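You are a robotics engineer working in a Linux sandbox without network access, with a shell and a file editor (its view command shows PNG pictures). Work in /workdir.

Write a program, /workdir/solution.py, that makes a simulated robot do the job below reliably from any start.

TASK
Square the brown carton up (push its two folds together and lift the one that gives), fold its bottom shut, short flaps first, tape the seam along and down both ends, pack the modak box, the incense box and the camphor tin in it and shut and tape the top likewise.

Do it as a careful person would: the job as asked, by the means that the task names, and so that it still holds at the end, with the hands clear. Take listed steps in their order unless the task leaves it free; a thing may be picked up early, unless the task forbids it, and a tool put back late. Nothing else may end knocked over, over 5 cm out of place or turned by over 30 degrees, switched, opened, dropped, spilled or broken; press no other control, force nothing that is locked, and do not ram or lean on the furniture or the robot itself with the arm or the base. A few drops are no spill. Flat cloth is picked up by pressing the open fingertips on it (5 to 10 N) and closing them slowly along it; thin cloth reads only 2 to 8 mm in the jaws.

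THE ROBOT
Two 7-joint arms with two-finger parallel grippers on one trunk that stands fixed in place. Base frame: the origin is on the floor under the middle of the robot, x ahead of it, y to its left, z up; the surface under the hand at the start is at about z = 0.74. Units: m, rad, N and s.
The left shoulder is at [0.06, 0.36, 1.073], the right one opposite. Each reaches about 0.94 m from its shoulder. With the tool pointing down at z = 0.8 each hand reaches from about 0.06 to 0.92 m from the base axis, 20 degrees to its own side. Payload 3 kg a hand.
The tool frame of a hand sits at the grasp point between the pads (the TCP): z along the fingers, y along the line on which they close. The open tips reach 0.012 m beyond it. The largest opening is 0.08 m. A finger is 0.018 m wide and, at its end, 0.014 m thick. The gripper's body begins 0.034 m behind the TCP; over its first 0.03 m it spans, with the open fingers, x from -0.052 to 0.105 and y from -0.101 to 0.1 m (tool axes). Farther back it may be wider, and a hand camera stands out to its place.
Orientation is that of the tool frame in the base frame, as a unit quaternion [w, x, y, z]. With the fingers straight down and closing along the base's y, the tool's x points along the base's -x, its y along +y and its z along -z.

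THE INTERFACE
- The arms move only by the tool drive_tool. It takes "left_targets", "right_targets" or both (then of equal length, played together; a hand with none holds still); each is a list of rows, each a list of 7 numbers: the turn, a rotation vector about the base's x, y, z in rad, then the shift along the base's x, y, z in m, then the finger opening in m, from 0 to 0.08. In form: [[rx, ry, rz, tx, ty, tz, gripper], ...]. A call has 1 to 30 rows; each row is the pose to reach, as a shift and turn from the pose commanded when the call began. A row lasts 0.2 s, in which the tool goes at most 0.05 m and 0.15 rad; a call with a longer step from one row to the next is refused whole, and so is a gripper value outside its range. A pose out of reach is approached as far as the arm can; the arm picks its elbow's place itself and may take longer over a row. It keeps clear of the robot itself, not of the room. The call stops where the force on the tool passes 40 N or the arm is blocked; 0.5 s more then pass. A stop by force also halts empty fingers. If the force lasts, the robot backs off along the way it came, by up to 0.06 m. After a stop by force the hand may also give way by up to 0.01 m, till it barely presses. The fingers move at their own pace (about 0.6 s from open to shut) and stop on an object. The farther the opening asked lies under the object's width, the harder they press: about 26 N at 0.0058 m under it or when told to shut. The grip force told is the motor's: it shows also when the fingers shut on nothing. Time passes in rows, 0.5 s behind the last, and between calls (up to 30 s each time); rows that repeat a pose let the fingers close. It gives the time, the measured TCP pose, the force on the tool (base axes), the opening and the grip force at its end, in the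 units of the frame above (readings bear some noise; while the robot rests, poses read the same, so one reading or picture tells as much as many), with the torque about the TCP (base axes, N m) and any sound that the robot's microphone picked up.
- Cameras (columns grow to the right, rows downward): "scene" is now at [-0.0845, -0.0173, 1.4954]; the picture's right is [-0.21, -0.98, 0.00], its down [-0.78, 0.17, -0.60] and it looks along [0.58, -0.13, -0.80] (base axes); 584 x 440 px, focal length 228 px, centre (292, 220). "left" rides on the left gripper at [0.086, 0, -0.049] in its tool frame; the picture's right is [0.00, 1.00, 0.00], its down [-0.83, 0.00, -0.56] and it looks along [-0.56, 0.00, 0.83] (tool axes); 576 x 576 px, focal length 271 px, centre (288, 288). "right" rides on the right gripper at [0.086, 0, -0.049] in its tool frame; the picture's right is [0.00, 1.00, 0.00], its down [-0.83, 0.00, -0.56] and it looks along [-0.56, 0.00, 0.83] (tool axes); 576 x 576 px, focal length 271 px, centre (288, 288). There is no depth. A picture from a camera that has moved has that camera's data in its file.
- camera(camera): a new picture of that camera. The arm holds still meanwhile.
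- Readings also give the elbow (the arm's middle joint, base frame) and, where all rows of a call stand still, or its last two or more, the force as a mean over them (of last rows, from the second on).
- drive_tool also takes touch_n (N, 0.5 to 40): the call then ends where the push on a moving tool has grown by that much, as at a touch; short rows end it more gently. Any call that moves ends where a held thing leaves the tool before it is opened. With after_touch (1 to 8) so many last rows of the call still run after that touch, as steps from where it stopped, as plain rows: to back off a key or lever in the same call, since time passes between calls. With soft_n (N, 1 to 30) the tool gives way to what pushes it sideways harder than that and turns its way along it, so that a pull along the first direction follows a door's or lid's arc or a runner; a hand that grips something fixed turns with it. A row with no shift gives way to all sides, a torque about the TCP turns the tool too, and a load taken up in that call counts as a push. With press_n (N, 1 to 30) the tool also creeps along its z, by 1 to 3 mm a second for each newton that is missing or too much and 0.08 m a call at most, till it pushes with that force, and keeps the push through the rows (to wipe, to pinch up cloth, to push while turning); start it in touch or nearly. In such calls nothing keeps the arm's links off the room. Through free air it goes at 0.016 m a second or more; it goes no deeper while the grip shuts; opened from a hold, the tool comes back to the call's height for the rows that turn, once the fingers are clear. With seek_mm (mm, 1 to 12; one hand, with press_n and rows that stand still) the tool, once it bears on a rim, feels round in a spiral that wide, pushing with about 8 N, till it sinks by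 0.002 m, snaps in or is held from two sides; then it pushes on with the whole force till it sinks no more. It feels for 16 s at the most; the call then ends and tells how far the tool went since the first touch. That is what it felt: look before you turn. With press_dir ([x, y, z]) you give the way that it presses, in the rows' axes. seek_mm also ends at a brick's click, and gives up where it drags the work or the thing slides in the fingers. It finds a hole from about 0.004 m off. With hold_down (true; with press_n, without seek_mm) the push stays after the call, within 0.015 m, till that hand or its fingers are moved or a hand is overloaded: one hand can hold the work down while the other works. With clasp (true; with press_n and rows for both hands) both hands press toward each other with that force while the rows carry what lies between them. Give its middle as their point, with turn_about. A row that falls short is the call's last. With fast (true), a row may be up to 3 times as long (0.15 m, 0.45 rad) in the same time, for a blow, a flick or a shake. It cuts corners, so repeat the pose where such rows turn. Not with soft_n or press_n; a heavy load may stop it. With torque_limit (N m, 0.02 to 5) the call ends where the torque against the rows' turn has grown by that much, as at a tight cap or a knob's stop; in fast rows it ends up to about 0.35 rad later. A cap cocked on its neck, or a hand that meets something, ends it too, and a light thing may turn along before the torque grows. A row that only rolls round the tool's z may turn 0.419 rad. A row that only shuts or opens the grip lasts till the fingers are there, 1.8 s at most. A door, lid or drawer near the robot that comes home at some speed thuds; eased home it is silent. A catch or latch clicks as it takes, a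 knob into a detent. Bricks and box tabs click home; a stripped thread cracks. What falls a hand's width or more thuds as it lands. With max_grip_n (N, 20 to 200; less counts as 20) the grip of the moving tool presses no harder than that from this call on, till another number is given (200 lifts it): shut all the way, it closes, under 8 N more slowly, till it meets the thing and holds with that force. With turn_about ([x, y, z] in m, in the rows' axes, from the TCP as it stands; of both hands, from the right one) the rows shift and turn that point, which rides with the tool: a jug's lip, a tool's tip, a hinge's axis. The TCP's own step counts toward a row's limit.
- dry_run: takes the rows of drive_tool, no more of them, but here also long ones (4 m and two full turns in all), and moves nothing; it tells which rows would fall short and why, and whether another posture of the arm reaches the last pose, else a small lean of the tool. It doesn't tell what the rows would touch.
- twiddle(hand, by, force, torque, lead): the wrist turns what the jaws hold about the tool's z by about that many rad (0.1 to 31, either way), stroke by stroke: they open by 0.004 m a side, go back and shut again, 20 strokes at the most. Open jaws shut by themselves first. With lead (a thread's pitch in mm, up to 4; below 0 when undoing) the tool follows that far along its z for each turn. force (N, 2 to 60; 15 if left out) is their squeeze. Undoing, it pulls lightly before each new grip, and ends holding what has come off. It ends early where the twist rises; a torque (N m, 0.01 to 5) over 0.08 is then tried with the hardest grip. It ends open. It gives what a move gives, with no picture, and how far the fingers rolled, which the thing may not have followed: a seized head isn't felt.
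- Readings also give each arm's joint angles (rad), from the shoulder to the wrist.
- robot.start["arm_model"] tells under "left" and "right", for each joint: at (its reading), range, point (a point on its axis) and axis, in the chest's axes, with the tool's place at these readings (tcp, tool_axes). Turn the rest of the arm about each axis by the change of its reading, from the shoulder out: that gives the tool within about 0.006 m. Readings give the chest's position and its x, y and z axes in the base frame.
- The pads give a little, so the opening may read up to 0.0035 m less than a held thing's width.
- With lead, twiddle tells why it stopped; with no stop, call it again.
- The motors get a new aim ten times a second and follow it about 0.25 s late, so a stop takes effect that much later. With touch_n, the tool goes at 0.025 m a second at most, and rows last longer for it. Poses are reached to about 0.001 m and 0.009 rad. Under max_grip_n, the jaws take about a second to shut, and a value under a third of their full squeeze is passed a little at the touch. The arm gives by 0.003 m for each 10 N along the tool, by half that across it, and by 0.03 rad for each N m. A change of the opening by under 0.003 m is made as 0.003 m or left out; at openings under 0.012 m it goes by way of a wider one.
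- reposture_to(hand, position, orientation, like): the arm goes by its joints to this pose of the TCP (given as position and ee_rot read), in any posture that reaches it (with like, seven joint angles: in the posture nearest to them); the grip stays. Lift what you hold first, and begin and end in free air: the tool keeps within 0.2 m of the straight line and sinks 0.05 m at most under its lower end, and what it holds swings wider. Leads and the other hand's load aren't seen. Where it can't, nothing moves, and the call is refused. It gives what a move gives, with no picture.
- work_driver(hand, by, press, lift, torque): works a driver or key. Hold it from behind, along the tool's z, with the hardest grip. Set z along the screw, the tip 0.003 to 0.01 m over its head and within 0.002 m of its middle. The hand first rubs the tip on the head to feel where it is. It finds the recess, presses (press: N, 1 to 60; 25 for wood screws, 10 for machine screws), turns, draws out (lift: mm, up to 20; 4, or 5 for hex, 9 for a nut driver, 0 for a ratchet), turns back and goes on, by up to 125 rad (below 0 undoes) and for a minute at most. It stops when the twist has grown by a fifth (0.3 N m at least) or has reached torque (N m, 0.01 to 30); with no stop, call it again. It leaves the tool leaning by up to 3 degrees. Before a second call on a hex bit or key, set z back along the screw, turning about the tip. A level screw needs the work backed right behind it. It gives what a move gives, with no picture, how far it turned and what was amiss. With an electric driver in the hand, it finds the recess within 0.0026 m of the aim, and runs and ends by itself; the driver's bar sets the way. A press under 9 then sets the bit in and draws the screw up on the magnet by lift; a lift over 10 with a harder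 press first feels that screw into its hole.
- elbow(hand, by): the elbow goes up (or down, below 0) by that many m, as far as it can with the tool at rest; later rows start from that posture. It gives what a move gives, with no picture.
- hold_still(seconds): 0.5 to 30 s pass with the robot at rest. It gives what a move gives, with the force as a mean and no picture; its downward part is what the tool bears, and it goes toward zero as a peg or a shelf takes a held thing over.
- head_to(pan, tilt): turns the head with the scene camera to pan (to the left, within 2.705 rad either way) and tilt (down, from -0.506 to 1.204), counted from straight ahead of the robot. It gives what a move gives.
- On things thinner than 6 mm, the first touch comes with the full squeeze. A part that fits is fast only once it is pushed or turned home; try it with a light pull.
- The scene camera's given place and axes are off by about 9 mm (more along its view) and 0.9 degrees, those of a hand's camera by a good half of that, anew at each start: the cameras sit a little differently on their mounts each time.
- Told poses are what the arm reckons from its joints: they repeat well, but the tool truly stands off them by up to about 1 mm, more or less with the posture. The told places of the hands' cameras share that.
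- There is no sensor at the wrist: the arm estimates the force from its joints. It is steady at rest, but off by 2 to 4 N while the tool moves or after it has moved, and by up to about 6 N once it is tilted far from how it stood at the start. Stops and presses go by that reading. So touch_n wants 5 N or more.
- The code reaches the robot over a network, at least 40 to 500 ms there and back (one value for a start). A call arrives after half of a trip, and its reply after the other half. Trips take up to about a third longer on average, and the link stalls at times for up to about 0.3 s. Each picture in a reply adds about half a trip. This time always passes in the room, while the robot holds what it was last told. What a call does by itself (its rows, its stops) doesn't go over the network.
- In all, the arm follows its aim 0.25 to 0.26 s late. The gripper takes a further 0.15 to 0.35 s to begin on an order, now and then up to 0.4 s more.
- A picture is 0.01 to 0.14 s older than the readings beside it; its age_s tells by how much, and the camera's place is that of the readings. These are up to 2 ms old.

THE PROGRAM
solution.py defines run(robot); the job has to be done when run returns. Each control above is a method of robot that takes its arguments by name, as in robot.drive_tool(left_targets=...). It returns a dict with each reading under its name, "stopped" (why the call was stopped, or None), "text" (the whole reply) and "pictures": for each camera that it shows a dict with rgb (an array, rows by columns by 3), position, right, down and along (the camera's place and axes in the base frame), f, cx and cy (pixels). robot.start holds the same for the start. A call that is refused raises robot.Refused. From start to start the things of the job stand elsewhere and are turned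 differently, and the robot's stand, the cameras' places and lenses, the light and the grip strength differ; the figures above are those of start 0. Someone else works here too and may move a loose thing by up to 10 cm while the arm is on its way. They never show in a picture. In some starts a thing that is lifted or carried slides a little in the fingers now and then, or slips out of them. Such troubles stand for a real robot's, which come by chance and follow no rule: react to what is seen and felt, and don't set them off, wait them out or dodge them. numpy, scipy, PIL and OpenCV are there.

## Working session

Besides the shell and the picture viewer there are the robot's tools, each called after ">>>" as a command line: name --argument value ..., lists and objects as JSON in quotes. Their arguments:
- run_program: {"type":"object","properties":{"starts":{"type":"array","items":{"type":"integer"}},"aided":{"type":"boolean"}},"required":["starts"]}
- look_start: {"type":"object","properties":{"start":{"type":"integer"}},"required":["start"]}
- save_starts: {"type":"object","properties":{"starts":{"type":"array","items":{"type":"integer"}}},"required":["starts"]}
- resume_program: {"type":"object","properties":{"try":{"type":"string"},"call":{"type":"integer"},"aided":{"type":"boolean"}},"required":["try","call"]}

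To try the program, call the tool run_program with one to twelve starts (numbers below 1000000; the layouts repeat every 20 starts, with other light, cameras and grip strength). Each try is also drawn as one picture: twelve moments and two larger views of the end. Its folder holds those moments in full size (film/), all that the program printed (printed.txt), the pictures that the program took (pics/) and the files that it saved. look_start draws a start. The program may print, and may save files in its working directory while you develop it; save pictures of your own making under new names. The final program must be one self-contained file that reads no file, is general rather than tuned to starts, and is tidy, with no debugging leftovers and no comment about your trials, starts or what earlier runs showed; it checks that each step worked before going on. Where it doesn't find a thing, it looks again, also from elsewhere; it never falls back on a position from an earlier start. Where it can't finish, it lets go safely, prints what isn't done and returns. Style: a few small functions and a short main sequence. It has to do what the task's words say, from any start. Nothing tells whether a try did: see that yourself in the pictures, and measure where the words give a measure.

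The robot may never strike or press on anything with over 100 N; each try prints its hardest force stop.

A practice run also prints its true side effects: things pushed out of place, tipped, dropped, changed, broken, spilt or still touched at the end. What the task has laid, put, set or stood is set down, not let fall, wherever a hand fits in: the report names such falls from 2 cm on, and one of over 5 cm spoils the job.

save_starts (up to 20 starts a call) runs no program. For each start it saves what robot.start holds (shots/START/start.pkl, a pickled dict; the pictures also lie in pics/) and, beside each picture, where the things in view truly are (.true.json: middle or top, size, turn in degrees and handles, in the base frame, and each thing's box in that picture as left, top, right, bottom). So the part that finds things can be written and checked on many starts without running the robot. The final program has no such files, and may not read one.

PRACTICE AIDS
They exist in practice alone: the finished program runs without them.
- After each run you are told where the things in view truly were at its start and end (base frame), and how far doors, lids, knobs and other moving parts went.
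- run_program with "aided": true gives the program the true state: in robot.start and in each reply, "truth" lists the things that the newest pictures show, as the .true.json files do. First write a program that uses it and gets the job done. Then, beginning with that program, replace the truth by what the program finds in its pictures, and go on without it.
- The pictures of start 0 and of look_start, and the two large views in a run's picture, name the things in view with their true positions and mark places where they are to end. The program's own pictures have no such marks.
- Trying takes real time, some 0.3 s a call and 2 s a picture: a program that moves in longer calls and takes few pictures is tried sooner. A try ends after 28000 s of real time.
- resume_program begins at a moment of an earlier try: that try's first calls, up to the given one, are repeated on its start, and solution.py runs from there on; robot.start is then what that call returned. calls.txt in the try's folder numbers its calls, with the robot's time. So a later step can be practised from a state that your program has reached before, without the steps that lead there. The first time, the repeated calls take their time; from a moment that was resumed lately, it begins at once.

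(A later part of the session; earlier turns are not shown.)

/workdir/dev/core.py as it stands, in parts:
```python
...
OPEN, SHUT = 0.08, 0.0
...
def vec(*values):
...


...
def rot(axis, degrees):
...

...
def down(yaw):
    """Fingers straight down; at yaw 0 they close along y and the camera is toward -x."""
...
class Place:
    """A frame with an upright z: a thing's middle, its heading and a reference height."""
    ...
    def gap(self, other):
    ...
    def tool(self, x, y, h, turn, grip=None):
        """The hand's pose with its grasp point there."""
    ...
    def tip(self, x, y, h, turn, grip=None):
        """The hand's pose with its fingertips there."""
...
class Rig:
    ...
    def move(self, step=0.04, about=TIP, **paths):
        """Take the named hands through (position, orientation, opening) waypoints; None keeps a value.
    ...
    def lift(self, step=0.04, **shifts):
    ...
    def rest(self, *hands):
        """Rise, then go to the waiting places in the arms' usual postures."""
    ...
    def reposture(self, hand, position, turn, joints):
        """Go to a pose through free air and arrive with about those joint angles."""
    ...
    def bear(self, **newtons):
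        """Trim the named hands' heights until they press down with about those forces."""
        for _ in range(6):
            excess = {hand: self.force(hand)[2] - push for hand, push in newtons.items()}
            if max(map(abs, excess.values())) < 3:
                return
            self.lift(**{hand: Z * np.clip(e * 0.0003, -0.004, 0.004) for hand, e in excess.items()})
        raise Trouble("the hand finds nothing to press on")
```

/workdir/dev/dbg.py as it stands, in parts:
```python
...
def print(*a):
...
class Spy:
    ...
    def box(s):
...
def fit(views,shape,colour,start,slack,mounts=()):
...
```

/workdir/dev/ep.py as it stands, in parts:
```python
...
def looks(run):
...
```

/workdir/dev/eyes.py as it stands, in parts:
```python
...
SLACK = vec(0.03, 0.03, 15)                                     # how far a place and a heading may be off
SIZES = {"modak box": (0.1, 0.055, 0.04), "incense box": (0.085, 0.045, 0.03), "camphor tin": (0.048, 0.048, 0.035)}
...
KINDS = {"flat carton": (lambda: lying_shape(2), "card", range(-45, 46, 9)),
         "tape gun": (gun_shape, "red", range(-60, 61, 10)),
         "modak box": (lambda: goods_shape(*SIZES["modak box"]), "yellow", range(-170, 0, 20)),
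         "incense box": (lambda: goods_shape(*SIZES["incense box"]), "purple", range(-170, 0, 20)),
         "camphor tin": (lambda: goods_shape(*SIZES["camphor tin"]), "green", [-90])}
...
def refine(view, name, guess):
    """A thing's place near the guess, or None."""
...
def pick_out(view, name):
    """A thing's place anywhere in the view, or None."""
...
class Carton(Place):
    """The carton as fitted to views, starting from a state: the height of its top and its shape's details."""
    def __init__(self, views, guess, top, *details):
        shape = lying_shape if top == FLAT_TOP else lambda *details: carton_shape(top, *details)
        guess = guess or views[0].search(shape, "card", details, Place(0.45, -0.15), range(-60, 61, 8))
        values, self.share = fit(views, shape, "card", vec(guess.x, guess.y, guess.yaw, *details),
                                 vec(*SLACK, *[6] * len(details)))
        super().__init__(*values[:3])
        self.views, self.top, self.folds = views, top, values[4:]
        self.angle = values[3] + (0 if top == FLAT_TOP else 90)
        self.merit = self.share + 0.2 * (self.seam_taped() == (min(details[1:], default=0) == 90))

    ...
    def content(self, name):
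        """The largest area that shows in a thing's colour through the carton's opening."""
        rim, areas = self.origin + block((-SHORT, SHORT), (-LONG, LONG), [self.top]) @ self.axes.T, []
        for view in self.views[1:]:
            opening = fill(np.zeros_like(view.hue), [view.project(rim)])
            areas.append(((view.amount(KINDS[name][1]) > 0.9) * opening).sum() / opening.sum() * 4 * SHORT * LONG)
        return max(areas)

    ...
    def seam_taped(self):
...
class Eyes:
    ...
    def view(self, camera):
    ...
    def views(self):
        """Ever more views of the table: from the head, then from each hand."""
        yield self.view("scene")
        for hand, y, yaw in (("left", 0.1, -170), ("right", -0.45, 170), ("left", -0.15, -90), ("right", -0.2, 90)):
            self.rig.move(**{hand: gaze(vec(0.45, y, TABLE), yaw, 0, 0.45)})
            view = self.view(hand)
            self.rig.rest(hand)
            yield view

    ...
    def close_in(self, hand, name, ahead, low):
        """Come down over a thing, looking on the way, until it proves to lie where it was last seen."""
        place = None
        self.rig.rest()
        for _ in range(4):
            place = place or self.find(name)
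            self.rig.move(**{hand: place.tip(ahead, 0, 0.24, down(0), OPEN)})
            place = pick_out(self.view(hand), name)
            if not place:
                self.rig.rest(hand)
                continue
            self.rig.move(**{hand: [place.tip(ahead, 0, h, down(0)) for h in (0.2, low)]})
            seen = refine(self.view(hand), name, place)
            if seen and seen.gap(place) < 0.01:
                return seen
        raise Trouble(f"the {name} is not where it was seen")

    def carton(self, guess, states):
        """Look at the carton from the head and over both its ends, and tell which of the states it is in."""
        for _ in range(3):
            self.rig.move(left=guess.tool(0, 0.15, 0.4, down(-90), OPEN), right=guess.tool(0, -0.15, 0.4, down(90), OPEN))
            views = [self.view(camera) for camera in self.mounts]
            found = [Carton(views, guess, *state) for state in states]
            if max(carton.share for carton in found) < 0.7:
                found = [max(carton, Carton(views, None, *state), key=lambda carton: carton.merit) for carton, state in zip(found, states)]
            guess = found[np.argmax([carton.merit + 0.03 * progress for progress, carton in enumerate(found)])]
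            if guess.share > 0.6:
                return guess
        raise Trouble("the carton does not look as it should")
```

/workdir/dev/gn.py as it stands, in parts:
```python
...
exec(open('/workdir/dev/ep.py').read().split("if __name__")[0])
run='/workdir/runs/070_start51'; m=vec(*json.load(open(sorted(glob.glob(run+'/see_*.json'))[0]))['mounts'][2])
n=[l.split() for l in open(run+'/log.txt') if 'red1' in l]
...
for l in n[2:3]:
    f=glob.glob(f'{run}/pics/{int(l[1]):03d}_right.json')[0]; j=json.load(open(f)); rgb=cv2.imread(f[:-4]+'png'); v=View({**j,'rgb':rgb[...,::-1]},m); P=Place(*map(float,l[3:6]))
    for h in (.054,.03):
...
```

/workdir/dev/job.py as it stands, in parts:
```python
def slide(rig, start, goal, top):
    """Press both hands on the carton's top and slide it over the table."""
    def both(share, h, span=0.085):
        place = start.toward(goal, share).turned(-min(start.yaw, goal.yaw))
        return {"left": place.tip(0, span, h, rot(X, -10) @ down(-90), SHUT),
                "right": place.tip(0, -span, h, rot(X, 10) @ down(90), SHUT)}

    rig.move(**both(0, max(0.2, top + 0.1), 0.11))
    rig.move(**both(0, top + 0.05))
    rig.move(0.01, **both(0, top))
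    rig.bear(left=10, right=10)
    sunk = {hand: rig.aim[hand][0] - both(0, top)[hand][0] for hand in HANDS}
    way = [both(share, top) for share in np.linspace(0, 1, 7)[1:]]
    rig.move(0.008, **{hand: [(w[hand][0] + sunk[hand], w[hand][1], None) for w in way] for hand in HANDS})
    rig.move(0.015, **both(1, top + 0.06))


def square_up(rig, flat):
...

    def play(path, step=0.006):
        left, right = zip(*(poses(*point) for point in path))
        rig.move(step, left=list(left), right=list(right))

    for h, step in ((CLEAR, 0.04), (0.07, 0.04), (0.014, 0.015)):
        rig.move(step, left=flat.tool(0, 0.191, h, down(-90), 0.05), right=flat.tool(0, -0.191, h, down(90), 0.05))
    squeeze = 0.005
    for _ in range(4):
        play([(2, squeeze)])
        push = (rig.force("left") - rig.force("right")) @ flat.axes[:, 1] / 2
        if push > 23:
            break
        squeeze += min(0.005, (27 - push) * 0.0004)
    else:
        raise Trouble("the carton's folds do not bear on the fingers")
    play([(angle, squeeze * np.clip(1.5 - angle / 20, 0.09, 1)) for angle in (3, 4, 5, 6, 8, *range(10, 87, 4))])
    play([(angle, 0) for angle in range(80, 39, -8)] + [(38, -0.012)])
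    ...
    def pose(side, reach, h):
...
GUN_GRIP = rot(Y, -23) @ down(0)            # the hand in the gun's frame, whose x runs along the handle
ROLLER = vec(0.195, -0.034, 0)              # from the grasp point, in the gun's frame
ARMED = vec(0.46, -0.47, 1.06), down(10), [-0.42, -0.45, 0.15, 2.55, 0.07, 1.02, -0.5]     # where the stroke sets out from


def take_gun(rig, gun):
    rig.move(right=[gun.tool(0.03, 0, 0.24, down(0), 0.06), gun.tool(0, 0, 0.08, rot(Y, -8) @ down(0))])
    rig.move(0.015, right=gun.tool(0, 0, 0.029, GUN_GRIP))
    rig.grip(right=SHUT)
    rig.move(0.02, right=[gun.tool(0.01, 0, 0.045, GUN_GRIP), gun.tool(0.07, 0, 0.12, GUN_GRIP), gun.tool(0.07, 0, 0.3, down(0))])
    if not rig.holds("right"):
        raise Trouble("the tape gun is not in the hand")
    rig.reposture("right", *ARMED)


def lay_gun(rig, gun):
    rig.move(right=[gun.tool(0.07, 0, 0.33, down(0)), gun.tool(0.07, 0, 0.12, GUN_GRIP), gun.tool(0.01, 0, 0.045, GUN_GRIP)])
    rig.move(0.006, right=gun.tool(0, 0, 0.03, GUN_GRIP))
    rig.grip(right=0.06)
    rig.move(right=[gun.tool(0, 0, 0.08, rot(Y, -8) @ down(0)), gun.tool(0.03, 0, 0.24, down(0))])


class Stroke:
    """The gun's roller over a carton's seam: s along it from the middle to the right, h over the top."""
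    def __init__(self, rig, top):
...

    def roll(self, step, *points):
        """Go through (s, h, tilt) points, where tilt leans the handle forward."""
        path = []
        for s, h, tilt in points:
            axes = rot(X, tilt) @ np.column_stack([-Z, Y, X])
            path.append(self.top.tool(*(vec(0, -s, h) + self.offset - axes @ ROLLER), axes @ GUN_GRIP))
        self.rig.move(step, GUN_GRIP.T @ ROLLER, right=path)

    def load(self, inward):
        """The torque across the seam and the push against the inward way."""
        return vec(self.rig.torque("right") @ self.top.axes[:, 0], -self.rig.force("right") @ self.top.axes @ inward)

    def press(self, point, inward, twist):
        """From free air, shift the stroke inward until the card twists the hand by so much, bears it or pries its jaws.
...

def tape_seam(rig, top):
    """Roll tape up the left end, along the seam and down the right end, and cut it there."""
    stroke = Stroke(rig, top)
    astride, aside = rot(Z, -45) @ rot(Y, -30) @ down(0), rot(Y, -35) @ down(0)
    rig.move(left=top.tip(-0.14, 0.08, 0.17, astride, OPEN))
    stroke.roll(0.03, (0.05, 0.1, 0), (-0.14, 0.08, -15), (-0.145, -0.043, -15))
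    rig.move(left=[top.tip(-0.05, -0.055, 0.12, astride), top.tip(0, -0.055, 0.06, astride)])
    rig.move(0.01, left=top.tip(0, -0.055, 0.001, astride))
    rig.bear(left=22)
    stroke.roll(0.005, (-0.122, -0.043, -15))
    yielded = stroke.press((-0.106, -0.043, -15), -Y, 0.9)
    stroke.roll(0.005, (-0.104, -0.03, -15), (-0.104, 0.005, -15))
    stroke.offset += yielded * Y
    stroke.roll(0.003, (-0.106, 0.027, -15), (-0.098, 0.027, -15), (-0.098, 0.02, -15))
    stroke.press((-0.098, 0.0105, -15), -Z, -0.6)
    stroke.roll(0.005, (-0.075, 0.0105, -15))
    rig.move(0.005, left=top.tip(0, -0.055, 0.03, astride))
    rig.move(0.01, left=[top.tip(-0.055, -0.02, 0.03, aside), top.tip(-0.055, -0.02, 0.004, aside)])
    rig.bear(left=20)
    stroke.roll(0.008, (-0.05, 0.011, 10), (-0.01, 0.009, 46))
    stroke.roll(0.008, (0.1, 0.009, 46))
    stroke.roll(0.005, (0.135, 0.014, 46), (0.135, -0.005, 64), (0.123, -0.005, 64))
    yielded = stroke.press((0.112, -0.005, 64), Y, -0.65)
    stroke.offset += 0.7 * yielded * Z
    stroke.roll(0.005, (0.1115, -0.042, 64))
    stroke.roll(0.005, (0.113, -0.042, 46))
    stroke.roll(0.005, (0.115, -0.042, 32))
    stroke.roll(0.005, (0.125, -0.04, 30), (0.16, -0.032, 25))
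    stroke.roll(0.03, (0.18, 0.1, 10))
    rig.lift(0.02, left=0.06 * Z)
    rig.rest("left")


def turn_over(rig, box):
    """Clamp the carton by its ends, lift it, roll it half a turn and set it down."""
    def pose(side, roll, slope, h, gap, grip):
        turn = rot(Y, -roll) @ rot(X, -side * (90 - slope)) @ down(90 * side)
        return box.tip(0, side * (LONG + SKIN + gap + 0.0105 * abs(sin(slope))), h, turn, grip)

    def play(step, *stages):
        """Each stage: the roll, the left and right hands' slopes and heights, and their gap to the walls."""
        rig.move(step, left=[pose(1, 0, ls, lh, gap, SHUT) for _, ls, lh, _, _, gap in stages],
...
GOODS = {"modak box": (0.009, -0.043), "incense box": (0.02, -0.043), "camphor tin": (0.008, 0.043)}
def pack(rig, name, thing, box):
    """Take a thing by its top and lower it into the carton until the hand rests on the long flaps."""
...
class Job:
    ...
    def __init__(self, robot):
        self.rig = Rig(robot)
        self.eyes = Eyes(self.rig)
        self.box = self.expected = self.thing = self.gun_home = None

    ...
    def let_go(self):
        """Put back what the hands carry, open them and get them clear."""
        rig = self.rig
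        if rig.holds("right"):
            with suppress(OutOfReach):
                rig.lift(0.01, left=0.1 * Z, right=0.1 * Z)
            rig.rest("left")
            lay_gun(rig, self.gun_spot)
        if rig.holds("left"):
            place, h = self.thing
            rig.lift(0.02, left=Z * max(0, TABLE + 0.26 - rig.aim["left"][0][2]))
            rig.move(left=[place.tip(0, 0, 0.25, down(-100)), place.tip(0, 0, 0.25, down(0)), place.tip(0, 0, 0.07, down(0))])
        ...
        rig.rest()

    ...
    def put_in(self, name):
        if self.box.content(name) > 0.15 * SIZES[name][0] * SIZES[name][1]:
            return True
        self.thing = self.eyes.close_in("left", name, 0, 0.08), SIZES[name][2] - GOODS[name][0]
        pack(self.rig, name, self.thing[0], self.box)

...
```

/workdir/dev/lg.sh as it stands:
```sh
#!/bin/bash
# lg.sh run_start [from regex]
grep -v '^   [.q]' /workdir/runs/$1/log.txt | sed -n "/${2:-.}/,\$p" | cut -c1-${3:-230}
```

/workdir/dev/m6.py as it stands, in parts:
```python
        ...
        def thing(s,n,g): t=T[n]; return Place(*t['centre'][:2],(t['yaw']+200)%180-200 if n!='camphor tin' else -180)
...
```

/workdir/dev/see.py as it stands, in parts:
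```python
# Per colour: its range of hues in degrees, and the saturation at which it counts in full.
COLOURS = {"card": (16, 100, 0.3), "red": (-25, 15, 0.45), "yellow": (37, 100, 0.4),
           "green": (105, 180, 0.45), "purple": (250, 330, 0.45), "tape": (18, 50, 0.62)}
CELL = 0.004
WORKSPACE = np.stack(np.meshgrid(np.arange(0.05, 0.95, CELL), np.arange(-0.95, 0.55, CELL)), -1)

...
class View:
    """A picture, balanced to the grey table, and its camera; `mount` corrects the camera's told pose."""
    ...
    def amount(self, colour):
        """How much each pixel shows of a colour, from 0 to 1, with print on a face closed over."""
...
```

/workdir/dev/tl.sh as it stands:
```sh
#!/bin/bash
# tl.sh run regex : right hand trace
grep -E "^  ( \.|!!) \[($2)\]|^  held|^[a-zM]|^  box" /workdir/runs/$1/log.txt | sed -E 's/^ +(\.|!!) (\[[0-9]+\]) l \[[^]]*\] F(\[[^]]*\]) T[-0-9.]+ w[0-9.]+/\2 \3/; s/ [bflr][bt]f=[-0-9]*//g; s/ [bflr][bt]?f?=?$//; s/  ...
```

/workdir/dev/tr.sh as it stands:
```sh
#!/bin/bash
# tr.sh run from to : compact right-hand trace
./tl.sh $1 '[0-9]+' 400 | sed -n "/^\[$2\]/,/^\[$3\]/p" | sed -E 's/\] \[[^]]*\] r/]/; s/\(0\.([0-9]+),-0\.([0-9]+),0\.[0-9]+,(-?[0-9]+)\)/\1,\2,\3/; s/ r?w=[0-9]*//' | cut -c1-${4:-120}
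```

View /workdir/pics/a.png

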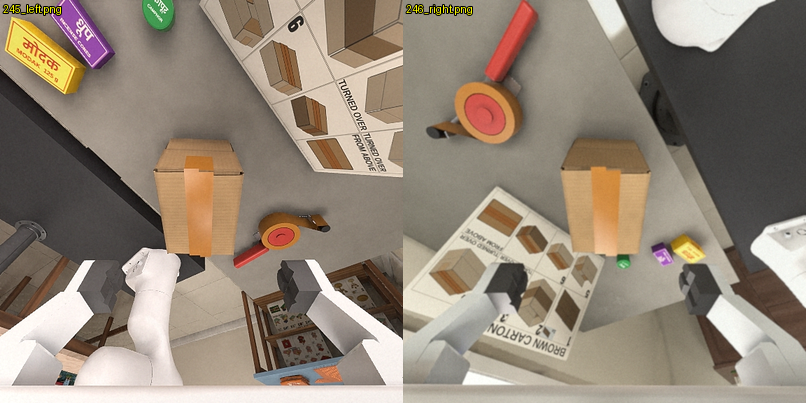

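```bash
cd /workdir/dev; sed -i "s/070_start51/070_start52/; s#{int(l\[1\]):03d}_right#177_right#" gn.py; python3 gn.py
```

```text
(no output)
```

View /workdir/pics/a.png

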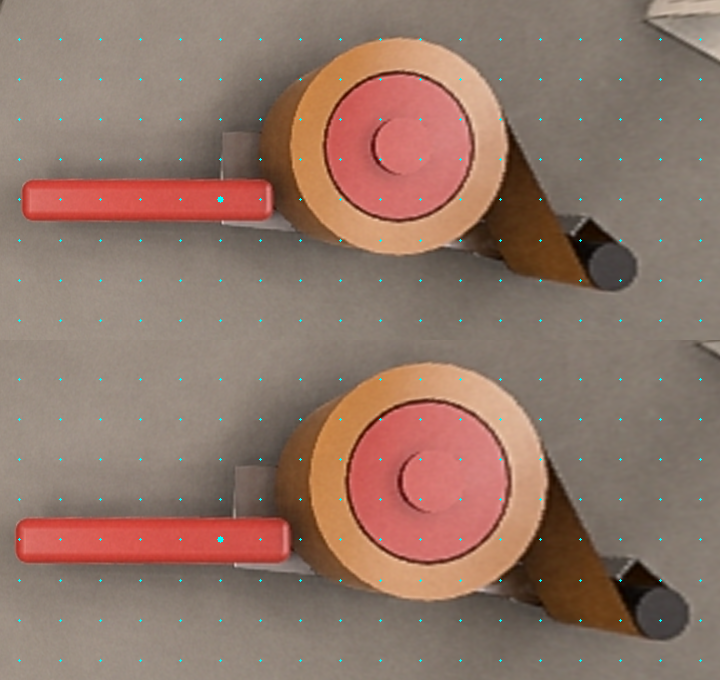

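```bash
cd /workdir/dev; ./tr.sh 070_start50 395 406 100; echo; ./lg.sh 070_start59 | grep -E "^  !|yellow|^take_gun" | sed -E 's/ F\[[^]]*\] T[-0-9.]+ w[0-9.]+//g; s/ [bflr][bt]f=[-0-9]*//g' | cut -c1-250 | head -14; echo; ./lg.sh 070_start55 | grep -E -B1 "^  !!" | sed -E 's/ [bflr][bt]f=[-0-9]*//g' | cut -c1-170;  ./lg.sh 070_start58 | grep -E -B1 -A4 "^  !!" | sed -E 's/ [bflr][bt]f=[-0-9]*//g' | cut -c1-150
```

```text
[395] [ 0.52 -0.016 1.037] F[ 3. 1. -0.] T0.04 w0.0218 412,170,-33 
[396] [ 0.52 -0.017 1.03 ] F[ 4. 0. -0.] T-0.04 w0.0218 412,170,-33 
[397] [ 0.52 -0.016 1.027] F[3. 1. 1.] T0.02 w0.0218 412,170,-33 
[398] [ 0.52 -0.016 1.026] F[2. 5. 4.] T0.13 w0.0218 412,170,-33 rip
[399] [ 0.52 -0.015 1.025] F[ 2. 6. 11.] T0.06 w0.0218 412,170,-33 
[400] [ 0.509 -0.029 1.032] F[-2. 16. 25.] T0.88 w0.0231 412,171,-33 
[401] [ 0.507 -0.036 1.021] F[ 1. 3. -1.] T-0.05 w0.0221 394,198,-34 
[402] [ 0.507 -0.036 1.021] F[1. 2. 0.] T-0.05 w0.0218 395,198,-34 
[403] [ 0.507 -0.036 1.021] F[1. 2. 0.] T-0.08 w0.0218 394,198,-34 
[404] [ 0.507 -0.036 1.021] F[1. 2. 0.] T-0.09 w0.0218 394,198,-34 
 held 405 red tape gun [-48. 21. 20. 37. -3. -15.] w0.0235
[405] [ 0.377 -0.226 1.017] F[3. 1. 4.] T0.37 w0.0235 394,198,-34 rip
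[406] [ 0.357 -0.254 1. ] F[-0. 2. 6.] T0.66 w0.0235 394,198,-34 rip

  see 24 yellow1 0.350 0.132 -67.6 q1.00 err 4 -3 -3
take_gun 152-158 F2/4 r(0.14, 4) G33
  !! [161] l [ 0.348 -0.052  1.076] r [0.55  0.016 1.044] (0.417,-0.170,0.859,-35) left hand out of reach, approached as far as the arm can: row 
  !q [ 0.92 -0.31  0.03  2.54  0.52  0.48 -0.86] [ 1.02  1.05 -1.16  1.26  1.59  2.44  0.98]
  !! [162] l [ 0.348 -0.052  1.082] r [0.55  0.016 1.053] (0.417,-0.170,0.859,-35) left hand out of reach, approached as far as the arm can: row 
  !q [ 0.91 -0.32  0.03  2.54  0.51  0.49 -0.85] [ 1.01  1.03 -1.16  1.25  1.59  2.44  1.  ]
take_gun 198-203 F2/4 G33
take_gun 276-281 F1/6 G34
  see 374 yellow1 0.349 0.136 -62.2 q1.00 err 3 1 3
  see 376 yellow1 0.409 -0.844 -150.8 q0.27 err 63 -979 -86
  see 379 yellow1 0.348 0.133 -68.2 q1.00 err 2 -2 -3
  see 381 yellow1 0.409 -0.856 -120.6 q0.28 err 63 -991 -56
  see 384 yellow1 0.346 0.136 -66.4 q1.00 err -0 1 -1
  see 386 yellow1 0.390 -0.844 -96.4 q0.27 err 44 -979 -31

  box 205 0.376 -0.167 -36.8 top0.167 a87 [81. 85. 82. 81.] TE q 95 95 (0.375,-0.168,0.859,-37) rw=87
  !! [208] l [ 0.376 -0.08   0.922] F[-1. -2.  3.] T0.00 w0.0000 r [ 0.376 -0.254  0.922] F[2. 0. 1.] T0.11 w0.0100 (0.376,-0.169,0.859,-36) stopped in row 6 (right hand)
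--
  box 216 0.375 -0.168 -36.8 top0.098 a89 [ 0.  1. -1.  1.]  q 33 35 10 92 92 57 (0.376,-0.169,0.859,-36) rw=87
  !! [218] l [ 0.364 -0.103  0.923] F[-4.  1.  4.] T0.13 w0.0000 r [ 0.393 -0.239  0.923] F[ 7. -4.  9.] T-0.12 w0.0090 (0.377,-0.170,0.859,-36) stopped in row 6 (right h
  box 30 0.408 -0.250 -0.5 top0.013 a2 []  q 99 (0.410,-0.250,0.746,0) 
  !! [33] l [ 0.407 -0.164  0.765] F[ 1.  1. -0.] T0.04 w0.0000 r [ 0.409 -0.337  0.765] F[1. 1. 0.] T-0.29 w0.0099 (0.409,-0.250,0.746,0)  stopped in
  !q [ 0.81  0.7   0.17  1.98 -0.    0.32 -0.64] [ 0.39  0.3  -0.19  2.71  1.18  0.24 -2.52]
slide 30-33 F1/3
PRINT 33 Mishap: stopped in row 5 (right hand): the force on the tool passed its limit at 40 N (the readings are from a
  box 41 0.410 -0.249 -0.2 top0.013 a2 []  q 100 100 21 32 (0.411,-0.250,0.746,1) 
```

```bash
cd /workdir/dev; grep -A1 -E "\[(156|158|159|160|201|204|205)\]|REFUSED" ../runs/070_start59/log.txt | grep -E "  q|REFUSED" | cut -c1-200; grep -A1 -E "\[(206|207|208)\]" ../runs/070_start55/log.txt | grep "q \[" ; ls ../runs/070_start59/pics | grep "left.png" | tail -4; python3 - <<'E'
import sys; sys.argv=sys.argv[:1]
exec(open('/workdir/dev/ep.py').read().split("if __name__")[0])
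f=sorted(glob.glob('/workdir/runs/070_start59/pics/*left.json'))[-3]; j=json.load(open(f)); rgb=cv2.imread(f[:-4]+'png'); v=View({**j,'rgb':rgb[...,::-1]},np.zeros(6))
cv2.imwrite('/workdir/pics/a.png',cv2.resize(np.hstack([rgb,np.uint8(np.dstack([v.amount('yellow')]*3)*255)]),None,fx=.6,fy=.6))
print(fit([v],*KINDS['modak box'][:2],vec(.35,.135,-65),SLACK))
E
```

```text
   q [ 0.47 -0.48 -0.04  2.53 -0.02  1.09 -0.61] [ 1.78  0.74 -2.08  2.48  0.68  1.19 -0.76]
  REFUSED 157 reposture_to it found no way there; nothing moved
   q [ 0.47 -0.48 -0.04  2.53 -0.02  1.09 -0.61] [ 1.79  0.72 -2.17  2.47  0.62  1.2  -0.95]
   q [ 0.89 -0.41 -0.    2.6   0.5   0.53 -0.89] [ 1.8   0.71 -2.18  2.47  0.61  1.2  -0.94]
   q [ 0.89 -0.41 -0.    2.6   0.5   0.53 -0.89] [ 1.02  1.05 -1.17  1.26  1.59  2.44  0.97]
   q [ 0.48 -0.48 -0.06  2.53 -0.03  1.1  -0.6 ] [-0.21  0.32 -0.05  2.59  2.5   0.2  -2.75]
   q [ 0.91 -0.4  -0.02  2.6   0.48  0.53 -0.88] [-0.46 -0.4   0.18  2.51  0.08  1.02 -0.51]
   q [ 0.91 -0.41 -0.02  2.6   0.49  0.53 -0.88] [0.03 0.75 0.51 1.33 0.62 1.82 1.25]
   q [ 0.78 -0.08  0.12  2.34  0.17  0.74 -0.79] [ 0.27 -0.67 -0.1   2.85  0.13  0.93 -1.46]
   q [ 0.79  0.07  0.14  2.32  0.16  0.62 -0.76] [ 0.33 -0.54 -0.07  2.9   0.19  0.74 -1.44]
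  !q [ 0.78  0.15  0.15  2.35  0.16  0.51 -0.78] [ 0.37 -0.4  -0.09  2.94  0.24  0.56 -1.49]
545_left.png
550_left.png
555_left.png
563_left.png
(array([  0.34307449,   0.12586375, -65.37905901]), np.float64(0.7424242424242424))
```

View /workdir/pics/a.png

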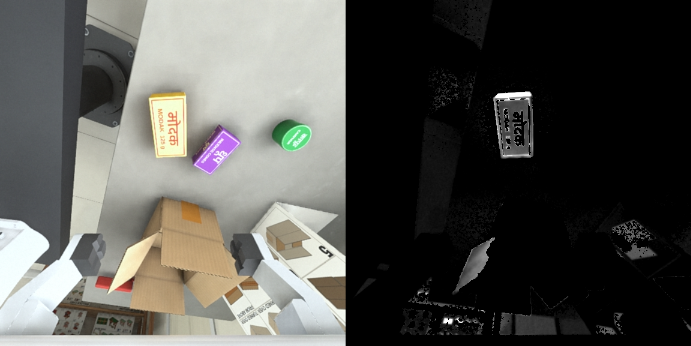

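```bash
cd /workdir/dev; python3 - <<'E'
def edit(f,*pairs):
    s=open(f).read()
    for a,b in pairs:
        assert a in s,(f,a)
        s=s.replace(a,b)
    open(f,'w').write(s)
s=open('job.py').read()
old=s[s.index("    def roll(self"):s.index("    def load(self")]
old2=s[s.index("def tape_seam"):s.index("def turn_over")]
edit('job.py',
(old,'''    def pose(self, s, h, tilt):
        """The hand's pose for the roller there; tilt leans the handle forward."""
        axes = rot(X, tilt) @ np.column_stack([-Z, Y, X])
        return self.top.tool(*(vec(0, -s, h) + self.offset - axes @ ROLLER), axes @ GUN_GRIP)

    def roll(self, step, *points):
        self.rig.move(step, GUN_GRIP.T @ ROLLER, right=[self.pose(*point) for point in points])

'''),
(old2,'''def tape_seam(rig, top):
    """Roll tape up the left end, along the seam and down the right end, and cut it there.

    The tilts keep the roller's push and the gun's weight from prying the jaws open.
    """
    stroke = Stroke(rig, top)
    astride, aside = rot(Z, -45) @ rot(Y, -30) @ down(0), rot(Y, -35) @ down(0)
    rig.reposture("right", *ARMED)
    stroke.roll(0.03, (0.05, 0.12, 0), (-0.05, 0.14, -10))
    rig.reposture("right", *rig.aim["right"][:2], STROKING)
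    rig.move(left=top.tip(-0.14, 0.08, 0.17, astride, OPEN))
    stroke.roll(0.03, (-0.14, 0.08, -15), (-0.145, -0.043, -15))
    rig.move(left=[top.tip(-0.05, -0.055, 0.12, astride), top.tip(0, -0.055, 0.06, astride)])
    rig.move(0.01, left=top.tip(0, -0.055, 0.001, astride))
    rig.bear(left=22)
    stroke.roll(0.005, (-0.125, -0.043, 5))
    yielded = stroke.press((-0.106, -0.043, 5), -Y, 0.9)
    stroke.roll(0.005, (-0.104, -0.03, 5), (-0.102, 0.002, 5))
    stroke.offset += yielded * Y
    stroke.roll(0.003, (-0.108, 0.027, 0), (-0.088, 0.027, -15), (-0.088, 0.02, -15))
    stroke.press((-0.088, 0.0105, -15), -Z, -0.5)
    stroke.roll(0.005, (-0.075, 0.0105, -15))
    rig.move(0.005, left=top.tip(0, -0.055, 0.03, astride))
    rig.move(0.01, left=[top.tip(-0.055, -0.02, 0.03, aside), top.tip(-0.055, -0.02, 0.004, aside)])
    rig.bear(left=20)
    stroke.roll(0.008, (-0.05, 0.011, 10), (-0.01, 0.009, 46))
    stroke.roll(0.008, (0.1, 0.009, 46))
    stroke.roll(0.005, (0.115, 0.012, 46), (0.14, 0.022, 50), (0.14, -0.005, 80), (0.125, -0.005, 80))
    yielded = stroke.press((0.114, -0.005, 80), Y, -0.5)
    stroke.offset += yielded * Z
    stroke.roll(0.005, (0.1125, -0.04, 80))
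    stroke.roll(0.005, (0.116, -0.034, 46))
    stroke.roll(0.005, (0.118, -0.032, 32))
    stroke.roll(0.005, (0.128, -0.028, 30), (0.16, -0.02, 25))
    stroke.roll(0.03, (0.18, 0.1, 10))
    rig.lift(0.02, left=0.06 * Z)
    rig.rest("left")


'''),
('''    rig.reposture("right", *ARMED)


def lay_gun''','''

def lay_gun'''),
('''-0.5]     # where the stroke sets out from
''','''-0.5]     # where the stroke sets out from
STROKING = [-0.2, 0.15, 0.5, 1.85, 0.65, 2.05, 1.0]                                         # the arm's joints over the seam
'''),
("    rig.move(0.01, **both(0, top))\n","    rig.move(0.008, **both(0, top + 0.006))\n    rig.move(0.002, **both(0, top + 0.001))\n"),
("""        if self.box.content(name) > 0.15 * SIZES[name][0] * SIZES[name][1]:
            return True
        self.thing = self.eyes.close_in("left", name, 0, 0.08), SIZES[name][2] - GOODS[name][0]
        pack(self.rig, name, self.thing[0], self.box)""","""        if self.taken == name and self.box.content(name) > 0.12 * SIZES[name][0] * SIZES[name][1]:
            return True
        self.taken, self.taken_from = name, self.eyes.close_in("left", name, 0, 0.08)
        pack(self.rig, name, self.taken_from, self.box)"""),
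("self.thing = self.gun_home = None","self.taken = self.taken_from = self.gun_home = None"),
("place, h = self.thing\n","place, h = self.taken_from, SIZES[self.taken][2] - GOODS[self.taken][0]\n"))
edit('core.py',("        for _ in range(6):\n            excess","        for _ in range(8):\n            excess"))
edit('see.py',('"yellow": (37, 100, 0.4)','"yellow": (37, 100, 0.3)'),("np.arange(-0.95, 0.55, CELL)","np.arange(-0.8, 0.45, CELL)"))
edit('eyes.py',
("self.merit = self.share + 0.2 * (self.seam_taped() == (min(details[1:], default=0) == 90))",
 "self.merit = self.share + (0 if min(details[1:], default=0) < 90 else 0.2 if self.seam_taped() else -0.2)"),
("areas.append(((view.amount(KINDS[name][1]) > 0.9) * opening).sum()","vivid = (view.amount(KINDS[name][1]) > 0.9) & (view.saturation > 0.36)\n            areas.append((vivid * opening).sum()"),
("""            place = pick_out(self.view(hand), name)
""","""            view = self.view(hand)
            place = refine(view, name, place) or pick_out(view, name)
"""),
("""            guess = found[np.argmax([carton.merit + 0.03 * progress for progress, carton in enumerate(found)])]
            if guess.share > 0.6:
                return guess
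""","""            best = found[np.argmax([carton.merit + 0.03 * progress for progress, carton in enumerate(found)])]
            if best.share > 0.6 and best.gap(guess) < 0.04 and abs(best.yaw - guess.yaw) < 12:
                return best
            guess = best
"""),("        for _ in range(3):\n            self.rig.move(left=guess","        for _ in range(4):\n            self.rig.move(left=guess"))
E
./lg.sh 070_start52 | grep -E "box 14|see 153" | cut -c1-60; ./lg.sh 070_start59 | grep -E "box 14|see 152" | cut -c1-60; ./part.sh 070_start52 'pic(); box=Place(.466,-.169,-35.8); gun=Place(.512,-.486,19.4)
take_gun(rig,gun); tape_seam(rig,box.raised(UPTURNED_TOP)); lay_gun(rig,gun); rig.rest(); eyes.carton(box,BOTTOM[3:])'; cat > ct.py <<'E'
exec(open('/workdir/dev/ep.py').read().split("if __name__")[0])
for run in sys.argv[1:]:
    out=[]
    for n,s,L in looks(run):
        if s['top']==.098 and max(s['folds'][:2])<-30 and max(s['folds'][2:])<30:
            c=Carton.__new__(Carton); Place.__init__(c,*s['place']); c.views=views(L); c.top=.098
            out.append('/'.join('%.0f'%(c.content(k)*1e4) for k in SIZES))
    print(run,*out)
E
python3 ct.py 068_start4{0,1,3,6,8} 070_start5{0,3,4,7,9}
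```

```text
  box 145 0.465 -0.169 -35.7 top0.167 a88 [53. 52. 82. 83.] 
  see 153 red1 0.512 -0.486 19.4 q0.93 err 1 1 0
  box 144 0.418 -0.170 -35.3 top0.167 a88 [52. 51. 81. 82.] 
  see 152 red1 0.401 -0.444 1.1 q0.99 err 0 2 0
068_start40 0/0/0 56/0/0 17/18/0 17/17/0 21/16/6
068_start41 0/0/0 52/0/0 14/22/0 14/22/0
068_start43 0/0/0 55/0/0 16/19/0 14/19/6
068_start46 0/0/0 53/0/0 15/20/0 12/19/8
068_start48 0/0/0 55/0/0 15/21/0 21/18/8
070_start50 0/0/0 55/0/0 16/17/0 20/19/8
070_start53 0/0/0 56/0/0 16/20/0 13/19/7
070_start54 0/0/0 56/0/0 17/18/0 15/20/8
070_start57 0/0/0 55/0/0 16/20/0 14/20/8
070_start59 0/0/0 0/0/0 0/0/0 0/0/0 0/0/0
```

```bash
cd /workdir/dev; ls; cat part.sh; cat build.sh; wc -l core.py see.py eyes.py job.py dbg.py tail.py; tail -40 ../solution.py
```

```text
_part.py
_probe.py
build.sh
caps.py
col.py
core.py
ct.py
dbg.py
e1.py
e10.py
e11.py
e12.py
e13.py
e14.py
e15.py
e16.py
e17.py
e18.py
e19.py
e2.py
e20.py
e21.py
e22.py
e3.py
e4.py
e5.py
e6.py
e7.py
e8.py
e9.py
ep.py
eyes.py
eyes0.py
gd.py
geo.py
gn.py
job.py
k2.py
k3.py
k4.py
k5.py
k6.py
kin.py
lay2.py
layouts.py
lg.sh
lib.py
m1.py
m2.py
m3.py
m4.py
m5.py
m6.py
m7.py
m8.py
m9.py
mock.py
mont.py
part.sh
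rp.py
rp1.py
rp2.py
rp3.py
sc.py
see.py
sm.sh
tail.py
teyes.py
tl.sh
tr.sh
vc.py
vd.py
vs.py
vt.py
#!/bin/bash
# part.sh run_for_mounts 'body' [extra file]
cd /workdir/dev
M=$(python3 -c "import glob,json;print(json.load(open(sorted(glob.glob('/workdir/runs/$1/see_*.json'))[0]))['mounts'])")
cat > _part.py <<EOT
def run(robot):
    job=Job(Spy(robot)); rig=job.rig; eyes=job.eyes; pic=lambda c='scene':rig.robot.camera(camera=c)
    for m,v in zip(eyes.mounts.values(),$M): m[:]=v
    for h in HANDS:
        if rig.now[h+'_grasp_force']>5: rig.aim[h][2]=SHUT
    try:
$(echo "$2" | sed 's/^/        /')
    except Trouble as e: print('TROUBLE',e); pic(); pic('left'); pic('right')
EOT
./build.sh core.py see.py eyes.py job.py dbg.py $3 _part.py
#!/bin/bash
cd /workdir/dev; cat "$@" > ../solution.py; python3 -m py_compile ../solution.py
  185 core.py
  157 see.py
  141 eyes.py
  474 job.py
   98 dbg.py
    4 tail.py
 1059 total
    if n in T:
        x=T[n]; c=vec(*x['centre']) if colour!='red' else vec(*x['handles'][0])+.04*rot(Z,x['yaw'])@X
        t='err %.0f %.0f %.0f'%(*(v[:2]-c[:2])*1e3,(v[2]-x['yaw']+90)%180-90 if colour!='green' else 0)
    if len(views)!=3: note(f'  see {views[-1].n} {colour}{len(views)} {v[0]:.3f} {v[1]:.3f} {v[2]:.1f} q{q:.2f}',t,*[(m*[1e3,1e3,1e3,57.3,57.3,57.3]).round(1) for m in mounts])
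    else: ALT.append((q,placed(shape,*v)))
    return v,q
def _carton(e,guess,states):
    ALT.clear(); s=SPY[0]; c=None
    try: c=_ec(e,guess,states); return c
    finally:
        if c:
            s.fresh={k:x for w in c.views for k,x in w.truth.items()}; parts=[p for q,p in ALT if q==c.share][0]; ims=[]
            note(f'  box {s.n} {c.x:.3f} {c.y:.3f} {c.yaw:.1f} top{c.top} a{c.angle:.0f}',c.folds.round(0),'T'*c.seam_taped()+'E'*c.ends_taped(),'q',*['%.0f'%(100*q) for q,_ in ALT],s.state())
            for w in c.views:
                im=w.rgb.copy(); k,_,tt,f=w.edges(parts,w.amount('card'),.004); P=w.project(k@np.concatenate(parts))
                for p,a,g in zip(P,tt,f): cv2.circle(im,tuple(np.int32(p+.5)),1,(0,255,0) if g and np.linalg.norm(p-a)<1.5 else (0,0,255) if g else (255,0,0),-1)
                m=np.int32(np.clip(P.mean(0),150,(im.shape[1]-150,im.shape[0]-150))) if len(P) else (200,200); ims.append(im[m[1]-150:m[1]+150,m[0]-150:m[0]+150])
            cv2.imwrite(f'see_{s.n:03d}.png',np.hstack(ims)[...,::-1])
            json.dump(dict(place=[c.x,c.y,c.yaw],top=c.top,angle=c.angle,folds=c.folds.tolist(),mounts=[w.mount.tolist() for w in c.views],pos=[w.position.tolist() for w in c.views]),open(f'see_{s.n:03d}.json','w'))
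        else: note('  box FAILED',s.n,*['%.0f'%(100*q) for q,_ in ALT])
Eyes.carton=_carton

def inspect(rig,top):
    rig.move(left=top.tip(0,.15,.16,down(-90),OPEN),right=top.tip(0,-.15,.16,down(90),OPEN))
    rig.move(left=top.tip(0,.135,.03,rot(X,-12)@down(-90),OPEN),right=top.tip(0.02,-.135,.03,rot(X,5)@down(90),OPEN))
    rig.robot.camera(camera='left'); rig.robot.camera(camera='right')

_cn=Carton.content
def _content(c,name):
    a=_cn(c,name); note('content',name,'%.1f'%(a*1e4)); return a
Carton.content=_content
def run(robot):
    job=Job(Spy(robot)); rig=job.rig; eyes=job.eyes; pic=lambda c='scene':rig.robot.camera(camera=c)
    for m,v in zip(eyes.mounts.values(),[[0.002682392080108404, -0.0010490719753821274, -0.0005765999430177228, -0.03370201231778132, 0.005325518986027142, 0.0030220586095965206], [4.8482326750326016e-05, 0.00011968376961800505, -0.0017965025790171057, 0.01187753107114361, 0.0077792886166639895, -0.0054099755273702916], [-0.0002173298834477544, -0.005268212512451023, -0.01045276426677114, 0.014194995455451527, -0.004613317496482537, -0.006523657942595496]]): m[:]=v
    for h in HANDS:
        if rig.now[h+'_grasp_force']>5: rig.aim[h][2]=SHUT
    try:
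        pic(); box=Place(.466,-.169,-35.8); gun=Place(.512,-.486,19.4)
        take_gun(rig,gun); tape_seam(rig,box.raised(UPTURNED_TOP)); lay_gun(rig,gun); rig.rest(); eyes.carton(box,BOTTOM[3:])
    except Trouble as e: print('TROUBLE',e); pic(); pic('left'); pic('right')
```

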